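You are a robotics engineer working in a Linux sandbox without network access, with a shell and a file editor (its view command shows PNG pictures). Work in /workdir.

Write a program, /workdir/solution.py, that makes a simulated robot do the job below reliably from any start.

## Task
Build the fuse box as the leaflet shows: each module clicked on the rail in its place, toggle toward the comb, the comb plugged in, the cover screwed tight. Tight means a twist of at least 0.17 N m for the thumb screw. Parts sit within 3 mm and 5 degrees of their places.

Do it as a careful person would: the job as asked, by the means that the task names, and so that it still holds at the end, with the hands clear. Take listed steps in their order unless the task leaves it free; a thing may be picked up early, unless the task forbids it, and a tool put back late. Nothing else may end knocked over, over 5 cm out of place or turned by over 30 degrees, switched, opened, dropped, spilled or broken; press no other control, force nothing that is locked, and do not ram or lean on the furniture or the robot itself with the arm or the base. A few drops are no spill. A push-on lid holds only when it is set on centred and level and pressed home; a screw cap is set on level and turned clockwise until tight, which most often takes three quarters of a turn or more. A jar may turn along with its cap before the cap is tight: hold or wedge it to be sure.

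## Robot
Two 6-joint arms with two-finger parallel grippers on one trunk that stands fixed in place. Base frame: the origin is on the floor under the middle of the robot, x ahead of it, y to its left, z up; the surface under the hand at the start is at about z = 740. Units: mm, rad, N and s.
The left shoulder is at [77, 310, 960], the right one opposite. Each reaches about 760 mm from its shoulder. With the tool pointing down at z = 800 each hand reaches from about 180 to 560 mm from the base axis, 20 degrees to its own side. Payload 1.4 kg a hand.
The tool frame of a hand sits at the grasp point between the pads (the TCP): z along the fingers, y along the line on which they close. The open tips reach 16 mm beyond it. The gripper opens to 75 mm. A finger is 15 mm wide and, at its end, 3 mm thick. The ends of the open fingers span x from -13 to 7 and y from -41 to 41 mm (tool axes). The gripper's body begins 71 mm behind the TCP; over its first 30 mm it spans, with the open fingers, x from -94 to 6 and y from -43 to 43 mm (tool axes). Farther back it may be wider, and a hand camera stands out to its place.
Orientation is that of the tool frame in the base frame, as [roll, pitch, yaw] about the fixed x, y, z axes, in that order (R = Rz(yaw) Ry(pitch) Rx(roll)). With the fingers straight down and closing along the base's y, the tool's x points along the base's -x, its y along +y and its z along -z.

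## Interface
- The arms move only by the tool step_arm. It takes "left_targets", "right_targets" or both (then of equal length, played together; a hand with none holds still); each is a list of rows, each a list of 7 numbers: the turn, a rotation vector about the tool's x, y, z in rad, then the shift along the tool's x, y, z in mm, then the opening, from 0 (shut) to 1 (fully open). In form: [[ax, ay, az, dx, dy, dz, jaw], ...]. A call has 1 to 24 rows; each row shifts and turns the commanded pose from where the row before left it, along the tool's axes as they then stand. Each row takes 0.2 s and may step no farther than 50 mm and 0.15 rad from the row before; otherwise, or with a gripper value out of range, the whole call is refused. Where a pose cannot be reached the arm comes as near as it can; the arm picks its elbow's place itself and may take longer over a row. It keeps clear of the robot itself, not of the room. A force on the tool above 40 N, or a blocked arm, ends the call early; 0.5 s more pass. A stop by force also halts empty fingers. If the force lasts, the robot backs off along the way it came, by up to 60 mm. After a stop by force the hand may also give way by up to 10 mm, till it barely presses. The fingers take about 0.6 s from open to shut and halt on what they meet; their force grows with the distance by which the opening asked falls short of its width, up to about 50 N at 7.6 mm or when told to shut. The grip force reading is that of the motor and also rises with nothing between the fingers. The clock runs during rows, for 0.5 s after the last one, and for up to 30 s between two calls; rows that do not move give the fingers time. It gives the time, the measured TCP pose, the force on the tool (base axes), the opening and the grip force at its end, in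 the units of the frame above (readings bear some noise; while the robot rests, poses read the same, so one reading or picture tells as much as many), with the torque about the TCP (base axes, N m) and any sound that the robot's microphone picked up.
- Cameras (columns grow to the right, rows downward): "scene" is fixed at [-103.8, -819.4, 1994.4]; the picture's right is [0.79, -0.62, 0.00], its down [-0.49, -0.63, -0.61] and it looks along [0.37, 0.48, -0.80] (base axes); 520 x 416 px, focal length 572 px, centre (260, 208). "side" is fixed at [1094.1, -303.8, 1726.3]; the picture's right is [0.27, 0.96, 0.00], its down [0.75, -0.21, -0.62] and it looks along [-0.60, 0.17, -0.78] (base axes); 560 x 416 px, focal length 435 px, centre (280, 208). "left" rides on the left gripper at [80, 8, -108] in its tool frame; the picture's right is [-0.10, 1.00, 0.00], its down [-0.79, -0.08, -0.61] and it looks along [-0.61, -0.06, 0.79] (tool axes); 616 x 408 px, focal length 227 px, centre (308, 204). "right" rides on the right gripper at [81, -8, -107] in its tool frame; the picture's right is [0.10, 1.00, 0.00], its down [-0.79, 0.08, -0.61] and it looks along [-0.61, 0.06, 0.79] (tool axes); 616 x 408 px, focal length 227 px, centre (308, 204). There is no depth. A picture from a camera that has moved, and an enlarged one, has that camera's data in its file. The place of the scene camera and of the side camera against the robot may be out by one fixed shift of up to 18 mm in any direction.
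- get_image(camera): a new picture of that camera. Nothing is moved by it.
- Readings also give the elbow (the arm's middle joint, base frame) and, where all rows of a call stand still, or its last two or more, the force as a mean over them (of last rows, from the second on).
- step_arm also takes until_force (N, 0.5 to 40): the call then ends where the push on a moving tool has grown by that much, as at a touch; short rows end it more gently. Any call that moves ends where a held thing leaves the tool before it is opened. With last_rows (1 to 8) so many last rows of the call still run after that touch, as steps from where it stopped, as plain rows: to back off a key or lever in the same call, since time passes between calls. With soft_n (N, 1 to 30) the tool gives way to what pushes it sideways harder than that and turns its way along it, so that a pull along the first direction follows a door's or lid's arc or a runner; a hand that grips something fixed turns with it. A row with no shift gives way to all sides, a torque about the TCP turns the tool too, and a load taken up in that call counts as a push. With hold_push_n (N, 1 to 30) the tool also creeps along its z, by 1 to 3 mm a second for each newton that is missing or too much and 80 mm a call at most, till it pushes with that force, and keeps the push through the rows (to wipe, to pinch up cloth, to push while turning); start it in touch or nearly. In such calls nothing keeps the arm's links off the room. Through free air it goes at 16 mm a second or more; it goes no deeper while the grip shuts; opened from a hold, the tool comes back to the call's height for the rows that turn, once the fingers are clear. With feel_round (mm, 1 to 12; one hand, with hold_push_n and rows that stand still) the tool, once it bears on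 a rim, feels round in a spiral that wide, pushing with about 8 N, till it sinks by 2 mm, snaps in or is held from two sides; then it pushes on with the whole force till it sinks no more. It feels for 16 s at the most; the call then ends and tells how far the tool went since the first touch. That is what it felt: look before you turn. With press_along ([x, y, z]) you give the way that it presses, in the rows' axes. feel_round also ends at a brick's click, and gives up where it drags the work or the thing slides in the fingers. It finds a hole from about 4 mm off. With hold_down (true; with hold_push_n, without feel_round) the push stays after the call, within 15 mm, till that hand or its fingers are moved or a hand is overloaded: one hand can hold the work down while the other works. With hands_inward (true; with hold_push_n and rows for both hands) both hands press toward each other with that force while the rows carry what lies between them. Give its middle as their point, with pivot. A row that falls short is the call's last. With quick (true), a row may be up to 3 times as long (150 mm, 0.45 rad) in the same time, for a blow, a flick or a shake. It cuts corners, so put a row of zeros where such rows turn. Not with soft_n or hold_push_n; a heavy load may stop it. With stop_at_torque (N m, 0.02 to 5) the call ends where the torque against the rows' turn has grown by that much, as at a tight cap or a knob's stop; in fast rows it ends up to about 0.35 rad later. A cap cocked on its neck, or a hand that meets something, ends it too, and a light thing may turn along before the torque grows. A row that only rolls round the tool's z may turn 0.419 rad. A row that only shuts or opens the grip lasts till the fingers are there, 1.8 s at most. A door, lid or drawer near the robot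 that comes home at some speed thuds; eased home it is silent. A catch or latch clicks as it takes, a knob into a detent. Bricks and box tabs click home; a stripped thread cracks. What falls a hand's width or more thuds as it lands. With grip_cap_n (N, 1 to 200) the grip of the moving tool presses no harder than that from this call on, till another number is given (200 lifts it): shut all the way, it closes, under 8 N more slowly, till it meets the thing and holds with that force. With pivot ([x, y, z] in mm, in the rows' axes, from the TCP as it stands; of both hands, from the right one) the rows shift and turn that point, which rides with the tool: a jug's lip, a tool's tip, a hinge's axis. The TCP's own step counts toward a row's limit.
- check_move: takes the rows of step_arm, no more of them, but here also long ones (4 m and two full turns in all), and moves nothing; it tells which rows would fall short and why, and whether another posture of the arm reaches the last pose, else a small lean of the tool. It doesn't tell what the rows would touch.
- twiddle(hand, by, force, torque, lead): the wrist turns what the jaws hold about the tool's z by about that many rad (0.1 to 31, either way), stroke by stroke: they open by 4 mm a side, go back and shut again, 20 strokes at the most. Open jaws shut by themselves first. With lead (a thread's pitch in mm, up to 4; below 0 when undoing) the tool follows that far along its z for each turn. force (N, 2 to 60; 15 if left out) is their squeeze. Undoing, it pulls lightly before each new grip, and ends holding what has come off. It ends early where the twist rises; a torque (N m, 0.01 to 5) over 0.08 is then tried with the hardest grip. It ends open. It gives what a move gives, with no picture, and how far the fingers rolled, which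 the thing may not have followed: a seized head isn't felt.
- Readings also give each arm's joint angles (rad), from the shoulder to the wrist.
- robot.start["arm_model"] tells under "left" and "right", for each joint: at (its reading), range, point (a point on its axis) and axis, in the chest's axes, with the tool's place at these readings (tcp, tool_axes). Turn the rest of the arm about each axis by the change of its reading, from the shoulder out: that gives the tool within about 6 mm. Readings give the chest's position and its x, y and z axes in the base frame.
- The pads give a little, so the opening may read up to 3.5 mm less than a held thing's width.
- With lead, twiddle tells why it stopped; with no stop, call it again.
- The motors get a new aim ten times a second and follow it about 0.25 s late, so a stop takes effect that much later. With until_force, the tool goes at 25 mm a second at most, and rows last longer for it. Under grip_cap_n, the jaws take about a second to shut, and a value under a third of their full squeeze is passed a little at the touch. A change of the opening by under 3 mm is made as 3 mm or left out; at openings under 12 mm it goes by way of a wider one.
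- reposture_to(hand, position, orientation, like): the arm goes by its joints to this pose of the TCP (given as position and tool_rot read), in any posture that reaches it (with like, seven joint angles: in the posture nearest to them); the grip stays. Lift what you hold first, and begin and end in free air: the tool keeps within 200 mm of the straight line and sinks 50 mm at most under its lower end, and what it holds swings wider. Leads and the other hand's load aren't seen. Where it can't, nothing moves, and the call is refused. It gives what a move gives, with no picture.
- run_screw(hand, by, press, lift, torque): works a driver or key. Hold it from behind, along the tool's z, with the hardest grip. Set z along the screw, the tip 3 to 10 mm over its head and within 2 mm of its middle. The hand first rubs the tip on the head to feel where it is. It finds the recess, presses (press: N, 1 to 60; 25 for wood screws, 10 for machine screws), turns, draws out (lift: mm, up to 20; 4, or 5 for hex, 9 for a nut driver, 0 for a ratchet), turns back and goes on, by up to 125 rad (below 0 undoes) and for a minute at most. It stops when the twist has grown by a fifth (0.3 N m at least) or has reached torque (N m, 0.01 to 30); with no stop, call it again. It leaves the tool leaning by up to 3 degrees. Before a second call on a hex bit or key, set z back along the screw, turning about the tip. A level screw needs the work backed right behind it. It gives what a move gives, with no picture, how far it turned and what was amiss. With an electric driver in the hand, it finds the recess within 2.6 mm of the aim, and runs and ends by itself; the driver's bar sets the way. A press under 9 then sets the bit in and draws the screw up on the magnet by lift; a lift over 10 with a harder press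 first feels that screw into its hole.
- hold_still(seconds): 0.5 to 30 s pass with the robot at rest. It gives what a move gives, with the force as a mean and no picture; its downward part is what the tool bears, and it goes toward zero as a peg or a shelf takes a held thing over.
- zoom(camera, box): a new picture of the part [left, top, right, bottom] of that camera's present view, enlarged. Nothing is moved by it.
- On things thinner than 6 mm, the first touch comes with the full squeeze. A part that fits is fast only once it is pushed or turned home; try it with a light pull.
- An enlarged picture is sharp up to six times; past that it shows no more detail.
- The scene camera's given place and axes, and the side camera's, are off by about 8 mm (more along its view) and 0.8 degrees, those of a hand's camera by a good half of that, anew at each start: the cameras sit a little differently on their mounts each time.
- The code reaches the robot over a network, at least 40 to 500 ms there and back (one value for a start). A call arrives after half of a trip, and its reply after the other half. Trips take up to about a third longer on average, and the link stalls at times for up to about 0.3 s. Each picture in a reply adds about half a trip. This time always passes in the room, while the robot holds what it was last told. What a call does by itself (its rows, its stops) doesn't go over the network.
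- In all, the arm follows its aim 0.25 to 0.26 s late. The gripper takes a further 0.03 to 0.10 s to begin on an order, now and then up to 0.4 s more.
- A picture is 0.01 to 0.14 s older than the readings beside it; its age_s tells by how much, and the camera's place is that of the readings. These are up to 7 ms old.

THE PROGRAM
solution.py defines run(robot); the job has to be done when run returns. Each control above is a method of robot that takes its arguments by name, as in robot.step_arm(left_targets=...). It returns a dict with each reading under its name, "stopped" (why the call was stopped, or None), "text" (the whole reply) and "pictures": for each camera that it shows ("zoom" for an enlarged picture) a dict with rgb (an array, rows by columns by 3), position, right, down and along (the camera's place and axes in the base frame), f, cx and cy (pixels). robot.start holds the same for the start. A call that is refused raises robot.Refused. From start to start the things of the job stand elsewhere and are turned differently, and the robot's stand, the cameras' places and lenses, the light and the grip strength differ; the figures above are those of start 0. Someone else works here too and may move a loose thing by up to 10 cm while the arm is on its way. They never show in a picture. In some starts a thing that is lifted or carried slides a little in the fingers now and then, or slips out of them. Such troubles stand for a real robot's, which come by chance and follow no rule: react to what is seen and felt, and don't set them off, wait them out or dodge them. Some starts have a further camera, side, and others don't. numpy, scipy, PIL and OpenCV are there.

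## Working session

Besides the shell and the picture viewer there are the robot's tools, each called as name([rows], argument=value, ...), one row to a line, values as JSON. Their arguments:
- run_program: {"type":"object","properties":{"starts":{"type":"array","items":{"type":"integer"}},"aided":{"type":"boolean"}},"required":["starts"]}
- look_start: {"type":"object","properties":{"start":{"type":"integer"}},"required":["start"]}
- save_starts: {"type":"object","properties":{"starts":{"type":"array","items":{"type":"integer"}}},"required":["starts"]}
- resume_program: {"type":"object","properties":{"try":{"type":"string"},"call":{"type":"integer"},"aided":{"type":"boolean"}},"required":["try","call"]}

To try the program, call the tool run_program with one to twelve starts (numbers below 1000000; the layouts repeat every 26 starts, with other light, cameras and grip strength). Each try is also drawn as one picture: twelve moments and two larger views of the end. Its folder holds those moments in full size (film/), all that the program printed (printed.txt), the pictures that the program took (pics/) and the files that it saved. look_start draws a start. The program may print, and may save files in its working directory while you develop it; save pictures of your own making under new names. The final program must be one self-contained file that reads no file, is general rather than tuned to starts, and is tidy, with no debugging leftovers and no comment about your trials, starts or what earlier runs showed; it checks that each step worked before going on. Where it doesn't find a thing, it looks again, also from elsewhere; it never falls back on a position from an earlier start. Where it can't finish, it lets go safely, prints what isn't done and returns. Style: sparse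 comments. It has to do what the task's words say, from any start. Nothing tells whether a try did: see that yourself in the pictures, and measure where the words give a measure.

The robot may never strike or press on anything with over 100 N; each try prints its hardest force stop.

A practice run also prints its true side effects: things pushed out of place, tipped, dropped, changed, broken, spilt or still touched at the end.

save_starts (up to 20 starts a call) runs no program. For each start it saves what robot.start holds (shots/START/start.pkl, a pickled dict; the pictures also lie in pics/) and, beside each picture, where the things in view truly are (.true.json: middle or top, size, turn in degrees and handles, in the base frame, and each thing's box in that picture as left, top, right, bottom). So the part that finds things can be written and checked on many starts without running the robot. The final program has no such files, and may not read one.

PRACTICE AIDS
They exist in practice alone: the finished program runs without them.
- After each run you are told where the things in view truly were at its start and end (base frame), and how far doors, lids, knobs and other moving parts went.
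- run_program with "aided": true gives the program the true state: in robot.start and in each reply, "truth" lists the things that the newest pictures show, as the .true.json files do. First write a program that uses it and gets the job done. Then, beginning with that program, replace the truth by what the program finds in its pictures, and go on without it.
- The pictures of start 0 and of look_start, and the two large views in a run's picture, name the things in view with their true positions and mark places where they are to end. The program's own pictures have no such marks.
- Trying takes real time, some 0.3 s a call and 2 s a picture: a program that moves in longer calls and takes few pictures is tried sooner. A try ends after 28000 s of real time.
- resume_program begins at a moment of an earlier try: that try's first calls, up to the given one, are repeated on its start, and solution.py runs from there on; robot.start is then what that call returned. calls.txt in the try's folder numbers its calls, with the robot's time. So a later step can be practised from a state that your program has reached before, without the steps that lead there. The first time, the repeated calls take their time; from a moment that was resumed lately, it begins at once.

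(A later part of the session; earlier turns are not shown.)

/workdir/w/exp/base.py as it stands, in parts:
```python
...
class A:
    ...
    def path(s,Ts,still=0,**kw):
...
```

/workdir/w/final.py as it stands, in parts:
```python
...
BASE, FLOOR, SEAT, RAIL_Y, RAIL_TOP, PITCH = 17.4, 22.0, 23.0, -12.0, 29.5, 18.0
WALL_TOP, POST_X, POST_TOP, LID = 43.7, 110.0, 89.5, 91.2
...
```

run_program(starts=[90,91,92,93,94,95,96,97,98,99,100,101])

```text
start 90: the program ran to its end; ended at 2082 s after 1258 calls; force stops 0; side effects: none; picture: runs/064_start90/film.png
truly, at the start (base frame, mm): fuse box middle [597.0, -52.0, 785.0], turned -92.0 degrees; neutral bar middle [613.0, 473.0, 754.0], turned -126.0 degrees; earth bar middle [382.0, 200.0, 746.0], turned -159.0 degrees; busbar comb middle [582.0, -293.0, 766.0], turned 12.0 degrees; fuse box cover middle [539.0, -489.0, 788.0], turned 88.0 degrees; earth leakage module middle [489.0, 499.0, 758.0], turned 59.0 degrees; rail breaker middle [425.0, 258.0, 792.0], turned -90.0 degrees; rail breaker middle [425.0, 402.0, 792.0], turned -90.0 degrees; rail breaker middle [542.0, 306.0, 792.0], turned -90.0 degrees; rail breaker middle [542.0, 258.0, 792.0], turned -90.0 degrees; rail breaker middle [425.0, 354.0, 792.0], turned -90.0 degrees; rail breaker middle [425.0, 306.0, 792.0], turned -90.0 degrees; thumb screw middle [617.0, -242.0, 767.0], turned 60.0 degrees; thumb screw middle [445.0, -119.0, 755.0], turned -101.0 degrees; cover board middle [534.0, -400.0, 754.0], turned -78.0 degrees; breaker board middle [520.0, 330.0, 749.0], turned -90.0 degrees
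truly, at the end (base frame, mm): fuse box middle [357.0, 2.0, 785.0], turned -90.0 degrees; neutral bar middle [415.0, 48.0, 776.0], turned 90.0 degrees; earth bar middle [415.0, -45.0, 776.0], turned -90.0 degrees; busbar comb middle [308.0, -6.0, 817.0], turned -90.0 degrees; fuse box cover middle [357.0, 2.0, 813.0], turned -90.0 degrees; earth leakage module middle [345.0, 56.0, 803.0], turned -90.0 degrees; rail breaker middle [345.0, 29.0, 803.0], turned -91.0 degrees; rail breaker middle [345.0, -7.0, 803.0], turned -90.0 degrees; rail breaker middle [345.0, 11.0, 803.0], turned -91.0 degrees; rail breaker middle [344.0, -43.0, 803.0], turned -91.0 degrees; rail breaker middle [345.0, -25.0, 803.0], turned -91.0 degrees; rail breaker middle [344.0, -61.0, 803.0], turned -91.0 degrees; thumb screw middle [356.0, -108.0, 833.0], turned 121.0 degrees; thumb screw middle [358.0, 112.0, 833.0], turned -6.0 degrees; cover board middle [534.0, -400.0, 754.0], turned -78.0 degrees; breaker board middle [520.0, 330.0, 749.0], turned -90.0 degrees
The fuse box is built.

start 91: the program ran to its end; ended at 2186 s after 1297 calls; force stops 0; side effects: none; picture: runs/064_start91/film.png
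truly, at the start (base frame, mm): fuse box middle [595.0, -119.0, 785.0], turned -95.0 degrees; neutral bar middle [464.0, 429.0, 754.0], turned -134.0 degrees; earth bar middle [532.0, 151.0, 754.0], turned 26.0 degrees; busbar comb middle [358.0, -260.0, 749.0], turned -46.0 degrees; fuse box cover middle [618.0, -564.0, 785.0], turned 93.0 degrees; earth leakage module middle [689.0, 367.0, 766.0], turned 0.0 degrees; rail breaker middle [425.0, 208.0, 792.0], turned -90.0 degrees; rail breaker middle [425.0, 352.0, 792.0], turned -90.0 degrees; rail breaker middle [542.0, 256.0, 792.0], turned -90.0 degrees; rail breaker middle [542.0, 208.0, 792.0], turned -90.0 degrees; rail breaker middle [425.0, 304.0, 792.0], turned -90.0 degrees; rail breaker middle [425.0, 256.0, 792.0], turned -90.0 degrees; thumb screw middle [746.0, -347.0, 755.0], turned -152.0 degrees; thumb screw middle [425.0, -507.0, 767.0], turned -111.0 degrees; breaker board middle [520.0, 280.0, 749.0], turned -90.0 degrees
truly, at the end (base frame, mm): fuse box middle [344.0, 1.0, 785.0], turned -89.0 degrees; earth bar middle [403.0, -44.0, 776.0], turned -89.0 degrees; busbar comb middle [296.0, -9.0, 817.0], turned -89.0 degrees; fuse box cover middle [345.0, 1.0, 813.0], turned -89.0 degrees; earth leakage module middle [332.0, 55.0, 803.0], turned -89.0 degrees; rail breaker middle [332.0, 28.0, 803.0], turned -89.0 degrees; rail breaker middle [333.0, -8.0, 803.0], turned -89.0 degrees; rail breaker middle [332.0, 10.0, 803.0], turned -89.0 degrees; rail breaker middle [333.0, -44.0, 803.0], turned -89.0 degrees; rail breaker middle [333.0, -26.0, 803.0], turned -89.0 degrees; rail breaker middle [333.0, -62.0, 803.0], turned -89.0 degrees; thumb screw middle [343.0, 111.0, 833.0],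 turned -64.0 degrees; thumb screw middle [345.0, -109.0, 833.0], turned -17.0 degrees; cover board middle [533.0, -471.0, 754.0], turned -82.0 degrees
The fuse box is built.

start 92: the program ran to its end; ended at 2374 s after 1377 calls; force stops 0; side effects: none; picture: runs/064_start92/film.png
truly, at the start (base frame, mm): fuse box middle [610.0, -67.0, 785.0], turned -90.0 degrees; neutral bar middle [648.0, 263.0, 762.0], turned -148.0 degrees; earth bar middle [578.0, 196.0, 754.0], turned 165.0 degrees; busbar comb middle [443.0, -106.0, 749.0], turned -87.0 degrees; fuse box cover middle [486.0, -517.0, 786.0], turned 8.0 degrees; earth leakage module middle [294.0, 221.0, 758.0], turned -12.0 degrees; rail breaker middle [392.0, 275.0, 792.0], turned -100.0 degrees; rail breaker middle [418.0, 416.0, 792.0], turned -100.0 degrees; rail breaker middle [516.0, 301.0, 792.0], turned -100.0 degrees; rail breaker middle [507.0, 254.0, 792.0], turned -100.0 degrees; rail breaker middle [409.0, 369.0, 792.0], turned -100.0 degrees; rail breaker middle [401.0, 322.0, 792.0], turned -100.0 degrees; thumb screw middle [356.0, -226.0, 755.0], turned 13.0 degrees; thumb screw middle [363.0, -158.0, 755.0], turned -141.0 degrees; breaker board middle [499.0, 328.0, 749.0], turned -100.0 degrees
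truly, at the end (base frame, mm): fuse box middle [345.0, -1.0, 785.0], turned -92.0 degrees; neutral bar middle [405.0, 43.0, 776.0], turned 88.0 degrees; earth bar middle [402.0, -49.0, 776.0], turned 88.0 degrees; busbar comb middle [296.0, -7.0, 817.0], turned -92.0 degrees; fuse box cover middle [345.0, -1.0, 813.0], turned -92.0 degrees; earth leakage module middle [335.0, 54.0, 803.0], turned -92.0 degrees; rail breaker middle [334.0, 27.0, 803.0], turned -92.0 degrees; rail breaker middle [333.0, -9.0, 803.0], turned -92.0 degrees; rail breaker middle [334.0, 9.0, 803.0], turned -92.0 degrees; rail breaker middle [332.0, -27.0, 803.0], turned -92.0 degrees; rail breaker middle [331.0, -45.0, 803.0], turned -92.0 degrees; rail breaker middle [331.0, -63.0, 803.0], turned -92.0 degrees; thumb screw middle [350.0, 109.0, 833.0], turned 30.0 degrees; thumb screw middle [341.0, -111.0, 833.0], turned 134.0 degrees; breaker board middle [499.0, 328.0, 749.0], turned -100.0 degrees; cover board middle [540.0, -421.0, 754.0], turned -99.0 degrees
The fuse box is built.

start 93: the program ran to its end; ended at 2762 s after 1499 calls; force stops 0; side effects: none; picture: runs/064_start93/film.png
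truly, at the start (base frame, mm): fuse box middle [606.0, -128.0, 785.0], turned -94.0 degrees; neutral bar middle [690.0, 145.0, 754.0], turned -30.0 degrees; earth bar middle [562.0, 438.0, 754.0], turned 153.0 degrees; busbar comb middle [388.0, -174.0, 749.0], turned -22.0 degrees; fuse box cover middle [531.0, -521.0, 788.0], turned -7.0 degrees; earth leakage module middle [555.0, 153.0, 765.0], turned -67.0 degrees; rail breaker middle [432.0, 214.0, 792.0], turned -89.0 degrees; rail breaker middle [428.0, 358.0, 792.0], turned -89.0 degrees; rail breaker middle [548.0, 265.0, 792.0], turned -89.0 degrees; rail breaker middle [549.0, 217.0, 792.0], turned -89.0 degrees; rail breaker middle [429.0, 310.0, 792.0], turned -89.0 degrees; rail breaker middle [431.0, 262.0, 792.0], turned -89.0 degrees; thumb screw middle [516.0, -332.0, 767.0], turned -95.0 degrees; thumb screw middle [432.0, -304.0, 755.0], turned -122.0 degrees; breaker board middle [525.0, 289.0, 749.0], turned -89.0 degrees; cover board middle [505.0, -456.0, 754.0], turned -88.0 degrees
truly, at the end (base frame, mm): fuse box middle [344.0, -45.0, 785.0], turned -88.0 degrees; neutral bar middle [401.0, 2.0, 776.0], turned 91.0 degrees; earth bar middle [404.0, -90.0, 776.0], turned 92.0 degrees; busbar comb middle [296.0, -55.0, 817.0], turned -88.0 degrees; fuse box cover middle [345.0, -45.0, 813.0], turned -88.0 degrees; earth leakage module middle [331.0, 8.0, 803.0], turned -89.0 degrees; rail breaker middle [332.0, -18.0, 803.0], turned -89.0 degrees; rail breaker middle [333.0, -54.0, 803.0], turned -88.0 degrees; rail breaker middle [332.0, -36.0, 803.0], turned -89.0 degrees; rail breaker middle [334.0, -90.0, 803.0], turned -89.0 degrees; rail breaker middle [333.0, -72.0, 803.0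], turned -89.0 degrees; rail breaker middle [334.0, -108.0, 803.0], turned -89.0 degrees; thumb screw middle [347.0, -155.0, 833.0], turned -97.0 degrees; thumb screw middle [341.0, 65.0, 833.0], turned -74.0 degrees; cover board middle [505.0, -456.0, 754.0], turned -88.0 degrees
The fuse box is built.

start 94: the program ran to its end; ended at 2441 s after 1650 calls; force stops 0; side effects: none; picture: runs/064_start94/film.png
truly, at the start (base frame, mm): fuse box middle [610.0, 24.0, 785.0], turned -87.0 degrees; neutral bar middle [433.0, 571.0, 746.0], turned 141.0 degrees; earth bar middle [679.0, 524.0, 764.0], turned 10.0 degrees; busbar comb middle [605.0, -214.0, 766.0], turned -4.0 degrees; fuse box cover middle [529.0, -381.0, 788.0], turned -90.0 degrees; earth leakage module middle [413.0, 233.0, 758.0], turned 27.0 degrees; rail breaker middle [434.0, 358.0, 792.0], turned -88.0 degrees; rail breaker middle [430.0, 502.0, 792.0], turned -88.0 degrees; rail breaker middle [550.0, 409.0, 792.0], turned -88.0 degrees; rail breaker middle [551.0, 361.0, 792.0], turned -88.0 degrees; rail breaker middle [431.0, 454.0, 792.0], turned -88.0 degrees; rail breaker middle [433.0, 406.0, 792.0], turned -88.0 degrees; thumb screw middle [349.0, -154.0, 755.0], turned -25.0 degrees; thumb screw middle [516.0, -197.0, 767.0], turned 80.0 degrees; cover board middle [530.0, -305.0, 754.0], turned -94.0 degrees; breaker board middle [527.0, 433.0, 749.0], turned -88.0 degrees
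truly, at the end (base frame, mm): fuse box middle [346.0, 31.0, 785.0], turned -90.0 degrees; neutral bar middle [404.0, 77.0, 776.0], turned 90.0 degrees; earth bar middle [404.0, -15.0, 776.0], turned 90.0 degrees; busbar comb middle [298.0, 22.0, 817.0], turned -90.0 degrees; fuse box cover middle [347.0, 31.0, 813.0], turned -90.0 degrees; earth leakage module middle [334.0, 85.0, 803.0], turned -90.0 degrees; rail breaker middle [334.0, 58.0, 803.0], turned -90.0 degrees; rail breaker middle [334.0, 40.0, 803.0], turned -90.0 degrees; rail breaker middle [334.0, 22.0, 803.0], turned -90.0 degrees; rail breaker middle [334.0, 4.0, 803.0], turned -90.0 degrees; rail breaker middle [334.0, -14.0, 803.0], turned -90.0 degrees; rail breaker middle [334.0, -32.0, 803.0], turned -90.0 degrees; thumb screw middle [346.0, 141.0, 833.0], turned -19.0 degrees; thumb screw middle [346.0, -79.0, 833.0], turned 75.0 degrees; breaker board middle [527.0, 433.0, 749.0], turned -88.0 degrees; cover board middle [530.0, -305.0, 754.0], turned -94.0 degrees
The fuse box is built.

start 95: the program ran to its end; ended at 2264 s after 1445 calls; force stops 0; side effects: none; picture: runs/064_start95/film.png
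truly, at the start (base frame, mm): fuse box middle [667.0, -94.0, 785.0], turned -90.0 degrees; neutral bar middle [678.0, 235.0, 766.0], turned -48.0 degrees; earth bar middle [706.0, 338.0, 763.0], turned -177.0 degrees; busbar comb middle [386.0, -184.0, 749.0], turned -101.0 degrees; fuse box cover middle [523.0, -568.0, 786.0], turned 26.0 degrees; earth leakage module middle [518.0, 56.0, 758.0], turned -34.0 degrees; rail breaker middle [480.0, 200.0, 792.0], turned -75.0 degrees; rail breaker middle [444.0, 339.0, 792.0], turned -75.0 degrees; rail breaker middle [581.0, 276.0, 792.0], turned -75.0 degrees; rail breaker middle [594.0, 229.0, 792.0], turned -75.0 degrees; rail breaker middle [456.0, 293.0, 792.0], turned -75.0 degrees; rail breaker middle [468.0, 246.0, 792.0], turned -75.0 degrees; thumb screw middle [461.0, -275.0, 755.0], turned 92.0 degrees; thumb screw middle [539.0, -249.0, 755.0], turned -56.0 degrees; breaker board middle [554.0, 294.0, 749.0], turned -75.0 degrees
truly, at the end (base frame, mm): fuse box middle [342.0, -13.0, 785.0], turned -95.0 degrees; neutral bar middle [403.0, 28.0, 776.0], turned -94.0 degrees; earth bar middle [396.0, -64.0, 776.0], turned -95.0 degrees; busbar comb middle [294.0, -19.0, 817.0], turned -94.0 degrees; fuse box cover middle [342.0, -13.0, 813.0], turned -95.0 degrees; earth leakage module middle [334.0, 42.0, 803.0], turned -95.0 degrees; rail breaker middle [332.0, 15.0, 803.0], turned -95.0 degrees; rail breaker middle [331.0, -3.0, 803.0], turned -95.0 degrees; rail breaker middle [329.0, -21.0, 803.0], turned -95.0 degrees; rail breaker middle [326.0, -57.0, 803.0], turned -95.0 degrees; rail breaker middle [328.0, -39.0, 803.0], turned -95.0 degrees; rail breaker middle [325.0, -75.0, 803.0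], turned -95.0 degrees; thumb screw middle [333.0, -123.0, 833.0], turned -8.0 degrees; thumb screw middle [351.0, 97.0, 833.0], turned -30.0 degrees; breaker board middle [554.0, 294.0, 749.0], turned -75.0 degrees
Trying again: the earth leakage module slipped in the fingers.
Trying again: the red breaker could not be lined up with its place.
The fuse box is built.

start 96: the program ran to its end; ended at 2304 s after 1549 calls; force stops 0; side effects: none; picture: runs/064_start96/film.png
truly, at the start (base frame, mm): fuse box middle [595.0, -44.0, 785.0], turned -80.0 degrees; neutral bar middle [726.0, 313.0, 754.0], turned -38.0 degrees; earth bar middle [668.0, 484.0, 754.0], turned 115.0 degrees; busbar comb middle [297.0, -250.0, 749.0], turned -34.0 degrees; fuse box cover middle [506.0, -466.0, 788.0], turned -127.0 degrees; earth leakage module middle [523.0, 499.0, 764.0], turned 91.0 degrees; rail breaker middle [432.0, 281.0, 792.0], turned -89.0 degrees; rail breaker middle [429.0, 425.0, 792.0], turned -89.0 degrees; rail breaker middle [548.0, 332.0, 792.0], turned -89.0 degrees; rail breaker middle [549.0, 284.0, 792.0], turned -89.0 degrees; rail breaker middle [430.0, 377.0, 792.0], turned -89.0 degrees; rail breaker middle [431.0, 329.0, 792.0], turned -89.0 degrees; thumb screw middle [645.0, -266.0, 767.0], turned 127.0 degrees; thumb screw middle [415.0, -171.0, 755.0], turned -125.0 degrees; breaker board middle [525.0, 355.0, 749.0], turned -89.0 degrees; cover board middle [533.0, -392.0, 754.0], turned -95.0 degrees
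truly, at the end (base frame, mm): fuse box middle [357.0, 5.0, 785.0], turned -91.0 degrees; neutral bar middle [417.0, 50.0, 776.0], turned -91.0 degrees; earth bar middle [415.0, -43.0, 776.0], turned -91.0 degrees; busbar comb middle [309.0, -3.0, 817.0], turned -91.0 degrees; fuse box cover middle [357.0, 5.0, 813.0], turned -91.0 degrees; earth leakage module middle [346.0, 59.0, 803.0], turned -91.0 degrees; rail breaker middle [346.0, 32.0, 803.0], turned -91.0 degrees; rail breaker middle [345.0, -4.0, 803.0], turned -91.0 degrees; rail breaker middle [346.0, 14.0, 803.0], turned -91.0 degrees; rail breaker middle [345.0, -22.0, 803.0], turned -91.0 degrees; rail breaker middle [345.0, -40.0, 803.0], turned -91.0 degrees; rail breaker middle [344.0, -58.0, 803.0], turned -91.0 degrees; thumb screw middle [355.0, -105.0, 833.0], turned -133.0 degrees; thumb screw middle [360.0, 115.0, 833.0], turned -26.0 degrees; cover board middle [533.0, -392.0, 754.0], turned -95.0 degrees; breaker board middle [525.0, 355.0, 749.0], turned -89.0 degrees
Trying again: the earth leakage module slipped in the fingers.
The fuse box is built.

start 97: the program ran to its end; ended at 2135 s after 1323 calls; force stops 0; side effects: none; picture: runs/064_start97/film.png
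truly, at the start (base frame, mm): fuse box middle [600.0, -49.0, 785.0], turned -91.0 degrees; neutral bar middle [388.0, 176.0, 754.0], turned -175.0 degrees; earth bar middle [665.0, 182.0, 754.0], turned 56.0 degrees; busbar comb middle [275.0, -187.0, 749.0], turned -104.0 degrees; fuse box cover middle [470.0, -490.0, 788.0], turned 29.0 degrees; earth leakage module middle [482.0, 171.0, 758.0], turned 15.0 degrees; rail breaker middle [427.0, 268.0, 792.0], turned -86.0 degrees; rail breaker middle [417.0, 412.0, 792.0], turned -86.0 degrees; rail breaker middle [540.0, 324.0, 792.0], turned -86.0 degrees; rail breaker middle [543.0, 276.0, 792.0], turned -86.0 degrees; rail breaker middle [420.0, 364.0, 792.0], turned -86.0 degrees; rail breaker middle [423.0, 316.0, 792.0], turned -86.0 degrees; thumb screw middle [694.0, -250.0, 755.0], turned -67.0 degrees; thumb screw middle [671.0, -343.0, 755.0], turned -101.0 degrees; breaker board middle [517.0, 346.0, 749.0], turned -86.0 degrees; cover board middle [505.0, -415.0, 754.0], turned -94.0 degrees
truly, at the end (base frame, mm): fuse box middle [337.0, -45.0, 785.0], turned -92.0 degrees; neutral bar middle [396.0, -1.0, 776.0], turned 88.0 degrees; busbar comb middle [288.0, -52.0, 817.0], turned -92.0 degrees; fuse box cover middle [337.0, -45.0, 813.0], turned -92.0 degrees; earth leakage module middle [327.0, 10.0, 803.0], turned -92.0 degrees; rail breaker middle [326.0, -17.0, 803.0], turned -92.0 degrees; rail breaker middle [325.0, -35.0, 803.0], turned -92.0 degrees; rail breaker middle [324.0, -53.0, 803.0], turned -92.0 degrees; rail breaker middle [324.0, -71.0, 803.0], turned -92.0 degrees; rail breaker middle [323.0, -89.0, 803.0], turned -92.0 degrees; rail breaker middle [323.0, -107.0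, 803.0], turned -92.0 degrees; thumb screw middle [341.0, 65.0, 833.0], turned 25.0 degrees; thumb screw middle [333.0, -155.0, 833.0], turned -161.0 degrees; cover board middle [505.0, -415.0, 754.0], turned -94.0 degrees; breaker board middle [517.0, 346.0, 749.0], turned -86.0 degrees
The fuse box is built.

start 98: the program ran to its end; ended at 2086 s after 1364 calls; force stops 0; side effects: none; picture: runs/064_start98/film.png
truly, at the start (base frame, mm): fuse box middle [609.0, -74.0, 785.0], turned -92.0 degrees; neutral bar middle [434.0, 480.0, 754.0], turned 127.0 degrees; earth bar middle [613.0, 465.0, 760.0], turned 86.0 degrees; busbar comb middle [347.0, -258.0, 747.0], turned -141.0 degrees; fuse box cover middle [441.0, -495.0, 785.0], turned -171.0 degrees; earth leakage module middle [691.0, 397.0, 765.0], turned 0.0 degrees; rail breaker middle [425.0, 258.0, 792.0], turned -90.0 degrees; rail breaker middle [425.0, 402.0, 792.0], turned -90.0 degrees; rail breaker middle [542.0, 306.0, 792.0], turned -90.0 degrees; rail breaker middle [542.0, 258.0, 792.0], turned -90.0 degrees; rail breaker middle [425.0, 354.0, 792.0], turned -90.0 degrees; rail breaker middle [425.0, 306.0, 792.0], turned -90.0 degrees; thumb screw middle [410.0, -150.0, 755.0], turned -158.0 degrees; thumb screw middle [311.0, -195.0, 755.0], turned 1.0 degrees; breaker board middle [520.0, 330.0, 749.0], turned -90.0 degrees; cover board middle [546.0, -410.0, 754.0], turned -84.0 degrees
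truly, at the end (base frame, mm): fuse box middle [336.0, 2.0, 785.0], turned -90.0 degrees; neutral bar middle [394.0, 49.0, 776.0], turned -90.0 degrees; earth bar middle [394.0, -44.0, 776.0], turned 90.0 degrees; busbar comb middle [288.0, -6.0, 817.0], turned -90.0 degrees; fuse box cover middle [336.0, 2.0, 813.0], turned -90.0 degrees; earth leakage module middle [324.0, 57.0, 803.0], turned -90.0 degrees; rail breaker middle [324.0, 29.0, 803.0], turned -90.0 degrees; rail breaker middle [324.0, -7.0, 803.0], turned -90.0 degrees; rail breaker middle [324.0, 11.0, 803.0], turned -90.0 degrees; rail breaker middle [324.0, -25.0, 803.0], turned -90.0 degrees; rail breaker middle [324.0, -43.0, 803.0], turned -90.0 degrees; rail breaker middle [324.0, -61.0, 803.0], turned -90.0 degrees; thumb screw middle [336.0, -108.0, 833.0], turned -89.0 degrees; thumb screw middle [337.0, 112.0, 833.0], turned -39.0 degrees; cover board middle [546.0, -410.0, 754.0], turned -84.0 degrees; breaker board middle [520.0, 330.0, 749.0], turned -90.0 degrees
The fuse box is built.

start 99: the program ran to its end; ended at 2125 s after 1256 calls; force stops 0; side effects: none; picture: runs/064_start99/film.png
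truly, at the start (base frame, mm): fuse box middle [620.0, -70.0, 785.0], turned -90.0 degrees; neutral bar middle [584.0, 146.0, 754.0], turned 32.0 degrees; earth bar middle [534.0, 469.0, 746.0], turned 154.0 degrees; busbar comb middle [424.0, -134.0, 749.0], turned -25.0 degrees; fuse box cover middle [469.0, -487.0, 788.0], turned 154.0 degrees; earth leakage module middle [393.0, 504.0, 758.0], turned -110.0 degrees; rail breaker middle [403.0, 277.0, 792.0], turned -97.0 degrees; rail breaker middle [421.0, 420.0, 792.0], turned -97.0 degrees; rail breaker middle [525.0, 311.0, 792.0], turned -97.0 degrees; rail breaker middle [519.0, 263.0, 792.0], turned -97.0 degrees; rail breaker middle [415.0, 373.0, 792.0], turned -97.0 degrees; rail breaker middle [409.0, 325.0, 792.0], turned -97.0 degrees; thumb screw middle [461.0, -251.0, 755.0], turned 160.0 degrees; thumb screw middle [367.0, -198.0, 755.0], turned -5.0 degrees; cover board middle [503.0, -405.0, 754.0], turned -90.0 degrees; breaker board middle [506.0, 337.0, 749.0], turned -97.0 degrees
truly, at the end (base frame, mm): fuse box middle [341.0, 13.0, 785.0], turned -91.0 degrees; neutral bar middle [399.0, 57.0, 776.0], turned -91.0 degrees; earth bar middle [398.0, -35.0, 776.0], turned -91.0 degrees; busbar comb middle [292.0, 4.0, 817.0], turned -91.0 degrees; fuse box cover middle [341.0, 12.0, 813.0], turned -91.0 degrees; earth leakage module middle [330.0, 66.0, 803.0], turned -91.0 degrees; rail breaker middle [329.0, 40.0, 803.0], turned -91.0 degrees; rail breaker middle [328.0, 4.0, 803.0], turned -91.0 degrees; rail breaker middle [329.0, 22.0, 803.0], turned -91.0 degrees; rail breaker middle [328.0, -14.0, 803.0], turned -91.0 degrees; rail breaker middle [328.0, -32.0, 803.0], turned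 -91.0 degrees; rail breaker middle [327.0, -50.0, 803.0], turned -91.0 degrees; thumb screw middle [339.0, -97.0, 833.0], turned 65.0 degrees; thumb screw middle [343.0, 123.0, 833.0], turned -27.0 degrees; cover board middle [503.0, -405.0, 754.0], turned -90.0 degrees; breaker board middle [506.0, 337.0, 749.0], turned -97.0 degrees
The fuse box is built.

start 100: the program ran to its end; ended at 2991 s after 1560 calls; force stops 0; side effects: none; picture: runs/064_start100/film.png
truly, at the start (base frame, mm): fuse box middle [656.0, -122.0, 785.0], turned -93.0 degrees; neutral bar middle [470.0, 35.0, 754.0], turned -24.0 degrees; earth bar middle [542.0, 115.0, 754.0], turned -111.0 degrees; busbar comb middle [360.0, -316.0, 749.0], turned -96.0 degrees; fuse box cover middle [643.0, -483.0, 788.0], turned 5.0 degrees; earth leakage module middle [706.0, 108.0, 758.0], turned -138.0 degrees; rail breaker middle [467.0, 232.0, 792.0], turned -98.0 degrees; rail breaker middle [488.0, 374.0, 792.0], turned -98.0 degrees; rail breaker middle [589.0, 263.0, 792.0], turned -98.0 degrees; rail breaker middle [583.0, 215.0, 792.0], turned -98.0 degrees; rail breaker middle [481.0, 327.0, 792.0], turned -98.0 degrees; rail breaker middle [474.0, 279.0, 792.0], turned -98.0 degrees; thumb screw middle [480.0, -82.0, 755.0], turned 57.0 degrees; thumb screw middle [386.0, -200.0, 755.0], turned -95.0 degrees; breaker board middle [571.0, 290.0, 749.0], turned -98.0 degrees
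truly, at the end (base frame, mm): fuse box middle [332.0, -4.0, 785.0], turned -94.0 degrees; neutral bar middle [393.0, 37.0, 776.0], turned 86.0 degrees; earth bar middle [386.0, -54.0, 776.0], turned 86.0 degrees; busbar comb middle [282.0, -10.0, 817.0], turned -94.0 degrees; fuse box cover middle [332.0, -4.0, 813.0], turned -94.0 degrees; earth leakage module middle [324.0, 51.0, 803.0], turned -95.0 degrees; rail breaker middle [322.0, 24.0, 803.0], turned -95.0 degrees; rail breaker middle [320.0, 6.0, 803.0], turned -94.0 degrees; rail breaker middle [319.0, -12.0, 803.0], turned -94.0 degrees; rail breaker middle [318.0, -30.0, 803.0], turned -95.0 degrees; rail breaker middle [316.0, -48.0, 803.0], turned -95.0 degrees; rail breaker middle [315.0, -66.0, 803.0], turned -94.0 degrees; thumb screw middle [340.0, 106.0, 833.0], turned -77.0 degrees; thumb screw middle [323.0, -114.0, 833.0], turned 137.0 degrees
The fuse box is built.

start 101: the program ran to its end; ended at 2144 s after 1254 calls; force stops 0; side effects: none; picture: runs/064_start101/film.png
truly, at the start (base frame, mm): fuse box middle [598.0, 48.0, 785.0], turned -96.0 degrees; neutral bar middle [655.0, 573.0, 746.0], turned -158.0 degrees; earth bar middle [481.0, 294.0, 754.0], turned -36.0 degrees; busbar comb middle [425.0, -104.0, 756.0], turned -82.0 degrees; fuse box cover middle [492.0, -415.0, 785.0], turned 155.0 degrees; earth leakage module middle [470.0, 601.0, 758.0], turned 167.0 degrees; rail breaker middle [425.0, 358.0, 792.0], turned -90.0 degrees; rail breaker middle [425.0, 502.0, 792.0], turned -90.0 degrees; rail breaker middle [542.0, 406.0, 792.0], turned -90.0 degrees; rail breaker middle [542.0, 358.0, 792.0], turned -90.0 degrees; rail breaker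 middle [425.0, 454.0, 792.0], turned -90.0 degrees; rail breaker middle [425.0, 406.0, 792.0], turned -90.0 degrees; thumb screw middle [312.0, -162.0, 755.0], turned 141.0 degrees; thumb screw middle [509.0, -161.0, 767.0], turned 98.0 degrees; cover board middle [535.0, -302.0, 754.0], turned -94.0 degrees; breaker board middle [520.0, 430.0, 749.0], turned -90.0 degrees
truly, at the end (base frame, mm): fuse box middle [344.0, 36.0, 785.0], turned -89.0 degrees; neutral bar middle [402.0, 84.0, 776.0], turned 91.0 degrees; earth bar middle [404.0, -9.0, 776.0], turned -89.0 degrees; busbar comb middle [297.0, 25.0, 817.0], turned -89.0 degrees; fuse box cover middle [344.0, 35.0, 813.0], turned -89.0 degrees; earth leakage module middle [331.0, 89.0, 803.0], turned -89.0 degrees; rail breaker middle [332.0, 63.0, 803.0], turned -89.0 degrees; rail breaker middle [332.0, 45.0, 803.0], turned -89.0 degrees; rail breaker middle [333.0, 27.0, 803.0], turned -89.0 degrees; rail breaker middle [333.0, -9.0, 803.0], turned -89.0 degrees; rail breaker middle [333.0, 9.0, 803.0], turned -89.0 degrees; rail breaker middle [334.0, -27.0, 803.0], turned -89.0 degrees; thumb screw middle [342.0, 146.0, 833.0], turned 176.0 degrees; thumb screw middle [347.0, -74.0, 833.0], turned -30.0 degrees; breaker board middle [520.0, 430.0, 749.0], turned -90.0 degrees; cover board middle [534.0, -302.0, 754.0], turned -94.0 degrees
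The fuse box is built.
```

```bash
cd /workdir; cmp solution.py w/final_v3.py && echo "solution.py = final_v3"; ls runs/064_start90; for s in 90 91 92 93 94 95 96 97 98 99 100 101; do echo "== $s"; cat runs/064_start$s/printed.txt; done; ls runs/064_start90/film; ls runs/064_start90/pics | tail -8; tail -30 runs/064_start90/calls.txt | cut -c1-220; grep -n "goal\|Thing(" w/src/f_scene.py | head -30
```

```text
solution.py = final_v3
calls.txt
film
film.png
pics
printed.txt
solution.py
== 90
The fuse box is built.
== 91
The fuse box is built.
== 92
The fuse box is built.
== 93
The fuse box is built.
== 94
The fuse box is built.
== 95
Trying again: the earth leakage module slipped in the fingers.
Trying again: the red breaker could not be lined up with its place.
The fuse box is built.
== 96
Trying again: the earth leakage module slipped in the fingers.
The fuse box is built.
== 97
The fuse box is built.
== 98
The fuse box is built.
== 99
The fuse box is built.
== 100
The fuse box is built.
== 101
The fuse box is built.
00_0s.png
01_46s.png
02_101s.png
03_201s.png
04_312s.png
05_497s.png
06_755s.png
07_934s.png
08_1149s.png
09_1414s.png
10_1742s.png
11_2082s.png
990_zoom.json
990_zoom.png
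991_zoom.json
991_zoom.png
994_zoom.json
994_zoom.png
996_zoom.json
996_zoom.png
1229 2022.2 s step_arm
1230 2024.7 s step_arm
1231 2029.7 s step_arm
1232 2032.6 s step_arm
1233 2033.6 s step_arm
1234 2034.5 s reposture_to
1235 2039.9 s step_arm
1236 2042.6 s step_arm
1237 2043.8 s step_arm
1238 2045.9 s step_arm
1239 2051.2 s step_arm
1240 2054.0 s step_arm
1241 2055.1 s step_arm
1242 2055.9 s reposture_to
1243 2059.8 s step_arm
1244 2061.1 s step_arm
1245 2062.9 s step_arm
1246 2064.4 s step_arm
1247 2065.8 s step_arm
1248 2066.9 s step_arm
1249 2068.1 s step_arm
1250 2070.6 s step_arm
1251 2070.8 s zoom
1252 2071.3 s zoom
1253 2072.4 s reposture_to
1254 2073.4 s step_arm
1255 2074.3 s reposture_to
1256 2075.3 s step_arm
1257 2080.8 s step_arm
1258 2082.3 s step_arm
13:    twin: the axis of a half turn after which it looks much the same; goal: its place in the box."""
15:    def __init__(self, name, shape, mark=None, rests=((0, 0),), spins=1, twin=None, goal=None, weight=0.0):
16:        self.name, self.shape, self.mark, self.goal, self.weight = name, shape, mark, goal, weight
177:        self.box = Thing("box", BOX)
178:        self.boards = [Thing("breaker board", BREAKER_BOARD), Thing("cover board", COVER_BOARD)]
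179:        self.bars = [Thing(c + " bar", BARS[c], (c, (0, 0, 18), 250, 3200), ((0, 0), (90, 0), (180, 0), (0, 90)), 2, X,
182:        self.module = Thing("earth leakage module", MODULE, ("white", (0, 0, 32), 1200, 11000), sides + ((0, 0),) + ends,
183:                            twin=Z, goal=shift(-3 * PITCH, RAIL_Y, SEAT), weight=1.5)
184:        self.breakers = [Thing(c + " breaker", BREAKERS[c], (c, (0, 0, 66), 100, 2200), ((0, 0),) + sides + ends,
185:                               twin=Z, goal=shift((k - 1.5) * PITCH, RAIL_Y, SEAT), weight=0.8) for k, c in enumerate(RATINGS)]
186:        self.comb = Thing("comb", COMB, ("black", (0, -10, 17), 350, 3800), ((90, 0), (0, 0), (-133, 0), (35, 0)),
187:                          twin=Z, goal=shift(PITCH / 2, RAIL_Y + PIN_Y, SEAT + SHOULDER - PIN_HOLE))
188:        self.cover = Thing("cover", COVER, ("yellow", (-85, 56, COVER_TOP), 70, 600),
189:                           goal=shift(0, 0, LID - COVER_TOP), weight=2.0)
190:        self.screws = [Thing("thumb screw", SCREW, ("black", (0, 0, 24), 170, 1000), ((0, 0), (180, 0), (90, 0)), 12,
191:                             goal=shift(e * POST_X, 0, LID - SHAFT)) for e in (-1, 1)]
211:        return self.box.T @ thing.goal if thing.seated else thing.T
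220:        solids = BOX.solids + [s.moved(t.goal) for t in self.parts if t.seated for s in t.shape.solids]
278:        if self.cover.seated and any(gap(self.box.T @ screw.goal @ shift(z=5.5), T)[0] < 5 for screw in self.screws):
```

View /workdir/runs/064_start95/film.png

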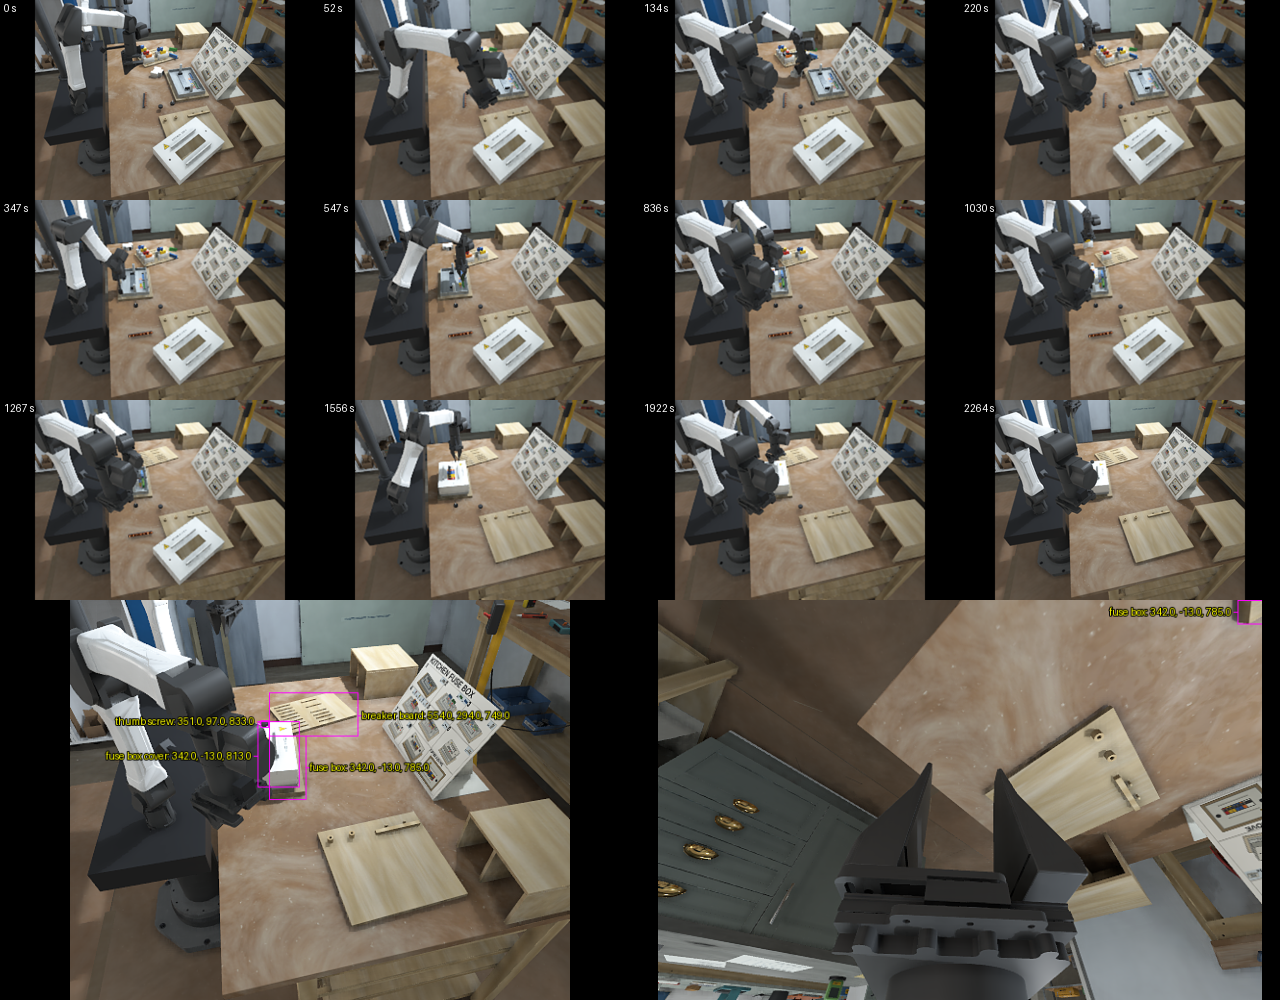

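```bash
cd /workdir/w; cat > exp/measure64.py <<'E'
import sys,math,numpy as np
sys.path.insert(0,'/workdir/w/src')
# box, blue, green, comb, cover, module, breakers x6, screws x2 : (x,y,z,yaw)
D={
90:[(357,2,785,-90),(415,48,776,90),(415,-45,776,-90),(308,-6,817,-90),(357,2,813,-90),(345,56,803,-90),(345,29,803,-91),(345,-7,803,-90),(345,11,803,-91),(344,-43,803,-91),(345,-25,803,-91),(344,-61,803,-91),(356,-108,833,0),(358,112,833,0)],
91:[(344,1,785,-89),None,(403,-44,776,-89),(296,-9,817,-89),(345,1,813,-89),(332,55,803,-89),(332,28,803,-89),(333,-8,803,-89),(332,10,803,-89),(333,-44,803,-89),(333,-26,803,-89),(333,-62,803,-89),(343,111,833,0),(345,-109,833,0)],
92:[(345,-1,785,-92),(405,43,776,88),(402,-49,776,88),(296,-7,817,-92),(345,-1,813,-92),(335,54,803,-92),(334,27,803,-92),(333,-9,803,-92),(334,9,803,-92),(332,-27,803,-92),(331,-45,803,-92),(331,-63,803,-92),(350,109,833,0),(341,-111,833,0)],
93:[(344,-45,785,-88),(401,2,776,91),(404,-90,776,92),(296,-55,817,-88),(345,-45,813,-88),(331,8,803,-89),(332,-18,803,-89),(333,-54,803,-88),(332,-36,803,-89),(334,-90,803,-89),(333,-72,803,-89),(334,-108,803,-89),(347,-155,833,0),(341,65,833,0)],
94:[(346,31,785,-90),(404,77,776,90),(404,-15,776,90),(298,22,817,-90),(347,31,813,-90),(334,85,803,-90),(334,58,803,-90),(334,40,803,-90),(334,22,803,-90),(334,4,803,-90),(334,-14,803,-90),(334,-32,803,-90),(346,141,833,0),(346,-79,833,0)],
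95:[(342,-13,785,-95),(403,28,776,-94),(396,-64,776,-95),(294,-19,817,-94),(342,-13,813,-95),(334,42,803,-95),(332,15,803,-95),(331,-3,803,-95),(329,-21,803,-95),(326,-57,803,-95),(328,-39,803,-95),(325,-75,803,-95),(333,-123,833,0),(351,97,833,0)],
96:[(357,5,785,-91),(417,50,776,-91),(415,-43,776,-91),(309,-3,817,-91),(357,5,813,-91),(346,59,803,-91),(346,32,803,-91),(345,-4,803,-91),(346,14,803,-91),(345,-22,803,-91),(345,-40,803,-91),(344,-58,803,-91),(355,-105,833,0),(360,115,833,0)],
97:[(337,-45,785,-92),(396,-1,776,88),None,(288,-52,817,-92),(337,-45,813,-92),(327,10,803,-92),(326,-17,803,-92),(325,-35,803,-92),(324,-53,803,-92),(324,-71,803,-92),(323,-89,803,-92),(323,-107,803,-92),(341,65,833,0),(333,-155,833,0)],
98:[(336,2,785,-90),(394,49,776,-90),(394,-44,776,90),(288,-6,817,-90),(336,2,813,-90),(324,57,803,-90),(324,29,803,-90),(324,-7,803,-90),(324,11,803,-90),(324,-25,803,-90),(324,-43,803,-90),(324,-61,803,-90),(336,-108,833,0),(337,112,833,0)],
99:[(341,13,785,-91),(399,57,776,-91),(398,-35,776,-91),(292,4,817,-91),(341,12,813,-91),(330,66,803,-91),(329,40,803,-91),(328,4,803,-91),(329,22,803,-91),(328,-14,803,-91),(328,-32,803,-91),(327,-50,803,-91),(339,-97,833,0),(343,123,833,0)],
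100:[(332,-4,785,-94),(393,37,776,86),(386,-54,776,86),(282,-10,817,-94),(332,-4,813,-94),(324,51,803,-95),(322,24,803,-95),(320,6,803,-94),(319,-12,803,-94),(318,-30,803,-95),(316,-48,803,-95),(315,-66,803,-94),(340,106,833,0),(323,-114,833,0)],
101:[(344,36,785,-89),(402,84,776,91),(404,-9,776,-89),(297,25,817,-89),(344,35,813,-89),(331,89,803,-89),(332,63,803,-89),(332,45,803,-89),(333,27,803,-89),(333,-9,803,-89),(333,9,803,-89),(334,-27,803,-89),(342,146,833,0),(347,-74,833,0)]}
from f_scene import *
print('model: pitch',PITCH,'rail',RAIL_Y,'post',POST_X)
G=[(-46,58),(46,58),(PITCH/2,-48.5),(0,0),(-3*PITCH,RAIL_Y)]+[((k-1.5)*PITCH,RAIL_Y) for k in range(6)]+[(-POST_X,0),(POST_X,0)]
for s,d in D.items():
    b=d[0];a=math.radians(b[3]);R=np.array([[math.cos(a),math.sin(a)],[-math.sin(a),math.cos(a)]])
    L=[None if p is None else R@(np.array(p[:2])-b[:2]) for p in d[1:]]
    for i,j in((6,7),(8,9),(11,12)):
        if L[i][0]>L[j][0]: L[i],L[j]=L[j],L[i]
    e=[np.nan if l is None else np.linalg.norm(l-g) for l,g in zip(L,G)]
    yaw=[abs((p[3]-b[3]+(90 if k<2 else 180))%(180 if k<2 else 360)-(90 if k<2 else 180)) for k,p in enumerate(d[1:-2]) if p]
    print(s,'worst mm %.1f'%np.nanmax(e),'worst deg',max(yaw),np.round(e,1))
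E
python3 exp/measure64.py; sed -n 178,181p src/f_scene.py; cat showp.py; ls ../runs/064_start91/pics | grep png | sort -n | tr '\n' ' ' | cut -c1-4000
```

```text
model: pitch 18.0 rail -12.0 post 110.0
90 worst mm 1.1 worst deg 1 [0.  1.  1.1 0.  0.  0.  0.  0.  0.  1.  1.  1.  1. ]
91 worst mm 1.0 worst deg 0 [nan 0.2 0.4 1.  1.  0.5 0.3 0.9 0.6 0.3 0.2 0.9 0.9]
92 worst mm 1.3 worst deg 0 [0.4 0.6 1.3 0.  0.6 0.6 0.9 0.7 0.6 0.7 0.6 1.2 0.2]
93 worst mm 1.2 worst deg 1 [1.2 1.1 0.7 1.  1.  1.  0.5 0.8 0.4 0.6 0.4 0.8 0.8]
94 worst mm 1.0 worst deg 0 [0.  0.  0.5 1.  0.  0.  0.  0.  0.  0.  0.  0.  0. ]
95 worst mm 1.7 worst deg 1 [0.8 0.3 1.7 0.  0.8 0.4 0.2 0.3 0.3 0.2 0.5 0.7 0.7]
96 worst mm 1.3 worst deg 0 [1.2 1.3 0.7 0.  0.2 0.6 0.9 0.3 0.5 0.8 0.2 1.1 0.1]
97 worst mm 0.9 worst deg 0 [0.6 nan 0.4 0.  0.6 0.6 0.7 0.9 0.6 0.7 0.6 0.2 0.2]
98 worst mm 1.1 worst deg 0 [1.  0.  1.1 0.  1.  0.  0.  0.  0.  0.  0.  1.  0. ]
99 worst mm 1.3 worst deg 0 [1.3 1.  0.9 1.  1.2 0.5 0.3 0.9 0.6 0.3 0.9 0.1 0.1]
100 worst mm 1.4 worst deg 1 [0.8 0.7 1.1 0.  0.4 0.2 0.7 0.4 0.2 0.9 0.6 0.4 1.4]
101 worst mm 1.8 worst deg 0 [1.3 1.2 1.8 1.  0.8 0.5 0.3 0.9 0.6 0.3 0.9 0.1 1.1]
        self.boards = [Thing("breaker board", BREAKER_BOARD), Thing("cover board", COVER_BOARD)]
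        self.bars = [Thing(c + " bar", BARS[c], (c, (0, 0, 18), 250, 3200), ((0, 0), (90, 0), (180, 0), (0, 90)), 2, X,
                           shift(e * SOCKET_X, SOCKET_Y, FLOOR)) for c, e in (("blue", -1), ("green", 1))]
        sides, ends = ((0, 90), (0, -90)), ((90, 0), (-90, 0))
import sys,glob,cv2,numpy as np,os
from util import tile
run=sys.argv[1];d=f'/workdir/runs/{run}'
calls=[l.split() for l in open(d+'/calls.txt')]
P=sorted(glob.glob(d+'/pics/*.png'),key=lambda f:int(os.path.basename(f).split('_')[0]))
P=[p for p in P if not os.path.basename(p).startswith('000')]
shots=[int(c[0]) for c in calls if c[3] in('zoom','get_image')]
if len(sys.argv)==2: print(len(P),len(shots),P[:3],P[-3:]);print(shots[60:]);sys.exit()
ims=[]
for a in sys.argv[2:]:
    lo,hi=(map(int,a.split('-')) if '-' in a else (int(a),int(a)))
    for n,p in zip(shots,P):
        if lo<=n<=hi:
            im=cv2.imread(p);ims.append((n,im))
w=616 if len(ims)<=4 else 500 if len(ims)<=9 else 380
out=[]
for n,im in ims:
    im=cv2.resize(im,(w,w*408//616),interpolation=cv2.INTER_AREA);cv2.putText(im,str(n),(5,18),0,.6,(0,255,255),2);out.append(im)
cv2.imwrite('/workdir/w/o.png',tile(out,2 if len(out)<=4 else 3 if len(out)<=9 else 4))
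000_left.png 000_right.png 000_scene.png 000_side.png 003_zoom.png 005_zoom.png 009_zoom.png 011_zoom.png 017_zoom.png 018_zoom.png 019_zoom.png 020_zoom.png 021_zoom.png 022_zoom.png 024_zoom.png 025_zoom.png 027_zoom.png 028_zoom.png 029_zoom.png 030_zoom.png 033_zoom.png 034_zoom.png 035_zoom.png 036_zoom.png 037_zoom.png 038_zoom.png 042_zoom.png 043_zoom.png 044_zoom.png 045_zoom.png 046_zoom.png 047_zoom.png 052_zoom.png 053_zoom.png 054_zoom.png 055_zoom.png 056_zoom.png 057_zoom.png 059_zoom.png 060_zoom.png 062_zoom.png 063_zoom.png 064_zoom.png 065_zoom.png 068_zoom.png 069_zoom.png 070_zoom.png 071_zoom.png 072_zoom.png 073_zoom.png 077_zoom.png 078_zoom.png 079_zoom.png 080_zoom.png 081_zoom.png 082_zoom.png 085_zoom.png 087_zoom.png 090_zoom.png 097_zoom.png 100_zoom.png 102_zoom.png 106_zoom.png 108_zoom.png 118_zoom.png 123_zoom.png 136_zoom.png 141_right.png 158_right.png 164_zoom.png 166_zoom.png 177_zoom.png 182_zoom.png 183_left.png 184_zoom.png 191_left.png 192_zoom.png 196_left.png 197_zoom.png 201_left.png 202_zoom.png 218_zoom.png 219_zoom.png 224_zoom.png 226_zoom.png 235_zoom.png 239_zoom.png 240_left.png 241_zoom.png 246_left.png 247_zoom.png 249_left.png 250_zoom.png 266_zoom.png 267_zoom.png 271_zoom.png 273_zoom.png 282_zoom.png 287_zoom.png 299_zoom.png 302_zoom.png 305_zoom.png 312_zoom.png 317_zoom.png 318_left.png 319_zoom.png 323_left.png 324_zoom.png 329_left.png 330_zoom.png 333_left.png 334_zoom.png 339_left.png 340_zoom.png 349_left.png 350_zoom.png 360_zoom.png 361_zoom.png 365_zoom.png 367_zoom.png 374_zoom.png 377_zoom.png 378_left.png 379_zoom.png 384_left.png 385_zoom.png 388_left.png 389_zoom.png 398_left.png 399_zoom.png 402_left.png 403_zoom.png 420_zoom.png 421_zoom.png 424_zoom.png 426_zoom.png 437_zoom.png 440_zoom.png 441_left.png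 442_zoom.png 445_left.png 446_zoom.png 453_left.png 454_zoom.png 460_left.png 461_zoom.png 466_left.png 467_zoom.png 473_left.png 474_zoom.png 479_left.png 480_zoom.png 483_left.png 484_zoom.png 489_left.png 490_zoom.png 506_zoom.png 507_zoom.png 510_zoom.png 512_zoom.png 520_zoom.png 524_zoom.png 525_left.png 526_zoom.png 533_left.png 534_zoom.png 543_left.png 544_zoom.png 546_left.png 547_zoom.png 552_left.png 553_zoom.png 556_left.png 557_zoom.png 572_zoom.png 573_zoom.png 577_zoom.png 579_zoom.png 586_zoom.png 590_zoom.png 591_left.png 592_zoom.png 598_left.png 599_zoom.png 601_left.png 602_zoom.png 609_left.png 610_zoom.png 616_left.png 617_zoom.png 619_left.png 620_zoom.png 622_left.png 623_zoom.png 629_left.png 630_zoom.png 632_left.png 633_zoom.png 648_zoom.png 649_zoom.png 653_zoom.png 655_zoom.png 665_zoom.png 668_zoom.png 669_left.png 670_zoom.png 677_left.png 678_zoom.png 685_left.png 686_zoom.png 691_left.png 692_zoom.png 695_left.png 696_zoom.png 697_left.png 698_zoom.png 704_left.png 705_zoom.png 718_left.png 719_zoom.png 722_zoom.png 724_zoom.png 735_zoom.png 738_zoom.png 739_left.png 740_zoom.png 747_left.png 748_zoom.png 755_left.png 756_zoom.png 761_left.png 762_zoom.png 769_left.png 770_zoom.png 788_left.png 789_zoom.png 792_zoom.png 794_zoom.png 800_zoom.png 801_zoom.png 802_zoom.png 803_zoom.png 804_zoom.png 805_zoom.png 809_zoom.png 811_zoom.png 821_zoom.png 824_zoom.png 828_zoom.png 829_zoom.png 831_zoom.png 832_zoom.png 846_zoom.png 852_zoom.png 853_left.png 854_zoom.png 860_left.png 861_zoom.png 869_left.png 870_zoom.png 873_left.png 874_zoom.png 881_left.png 882_zoom.png 885_left.png 886_zoom.png 895_left.png 896_zoom.png 902_zoom.png 903_zoom.png 909_zoom.png 911_zoom.png 921_right.png 925_right.png 936_zoom.png 940_zoom.png 942_zoom.png 951_zoom.png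 956_zoom.png 957_right.png 958_zoom.png 963_right.png 964_zoom.png 969_right.png 970_zoom.png 975_right.png 976_zoom.png 979_right.png 980_zoom.png 983_right.png 984_zoom.png 989_right.png 990_zoom.png 1002_zoom.png 1003_zoom.png 1007_zoom.png 1009_zoom.png 1022_zoom.png 1025_zoom.png 1029_zoom.png 1030_zoom.png 1032_zoom.png 1033_zoom.png 1049_zoom.png 1055_zoom.png 1056_left.
```

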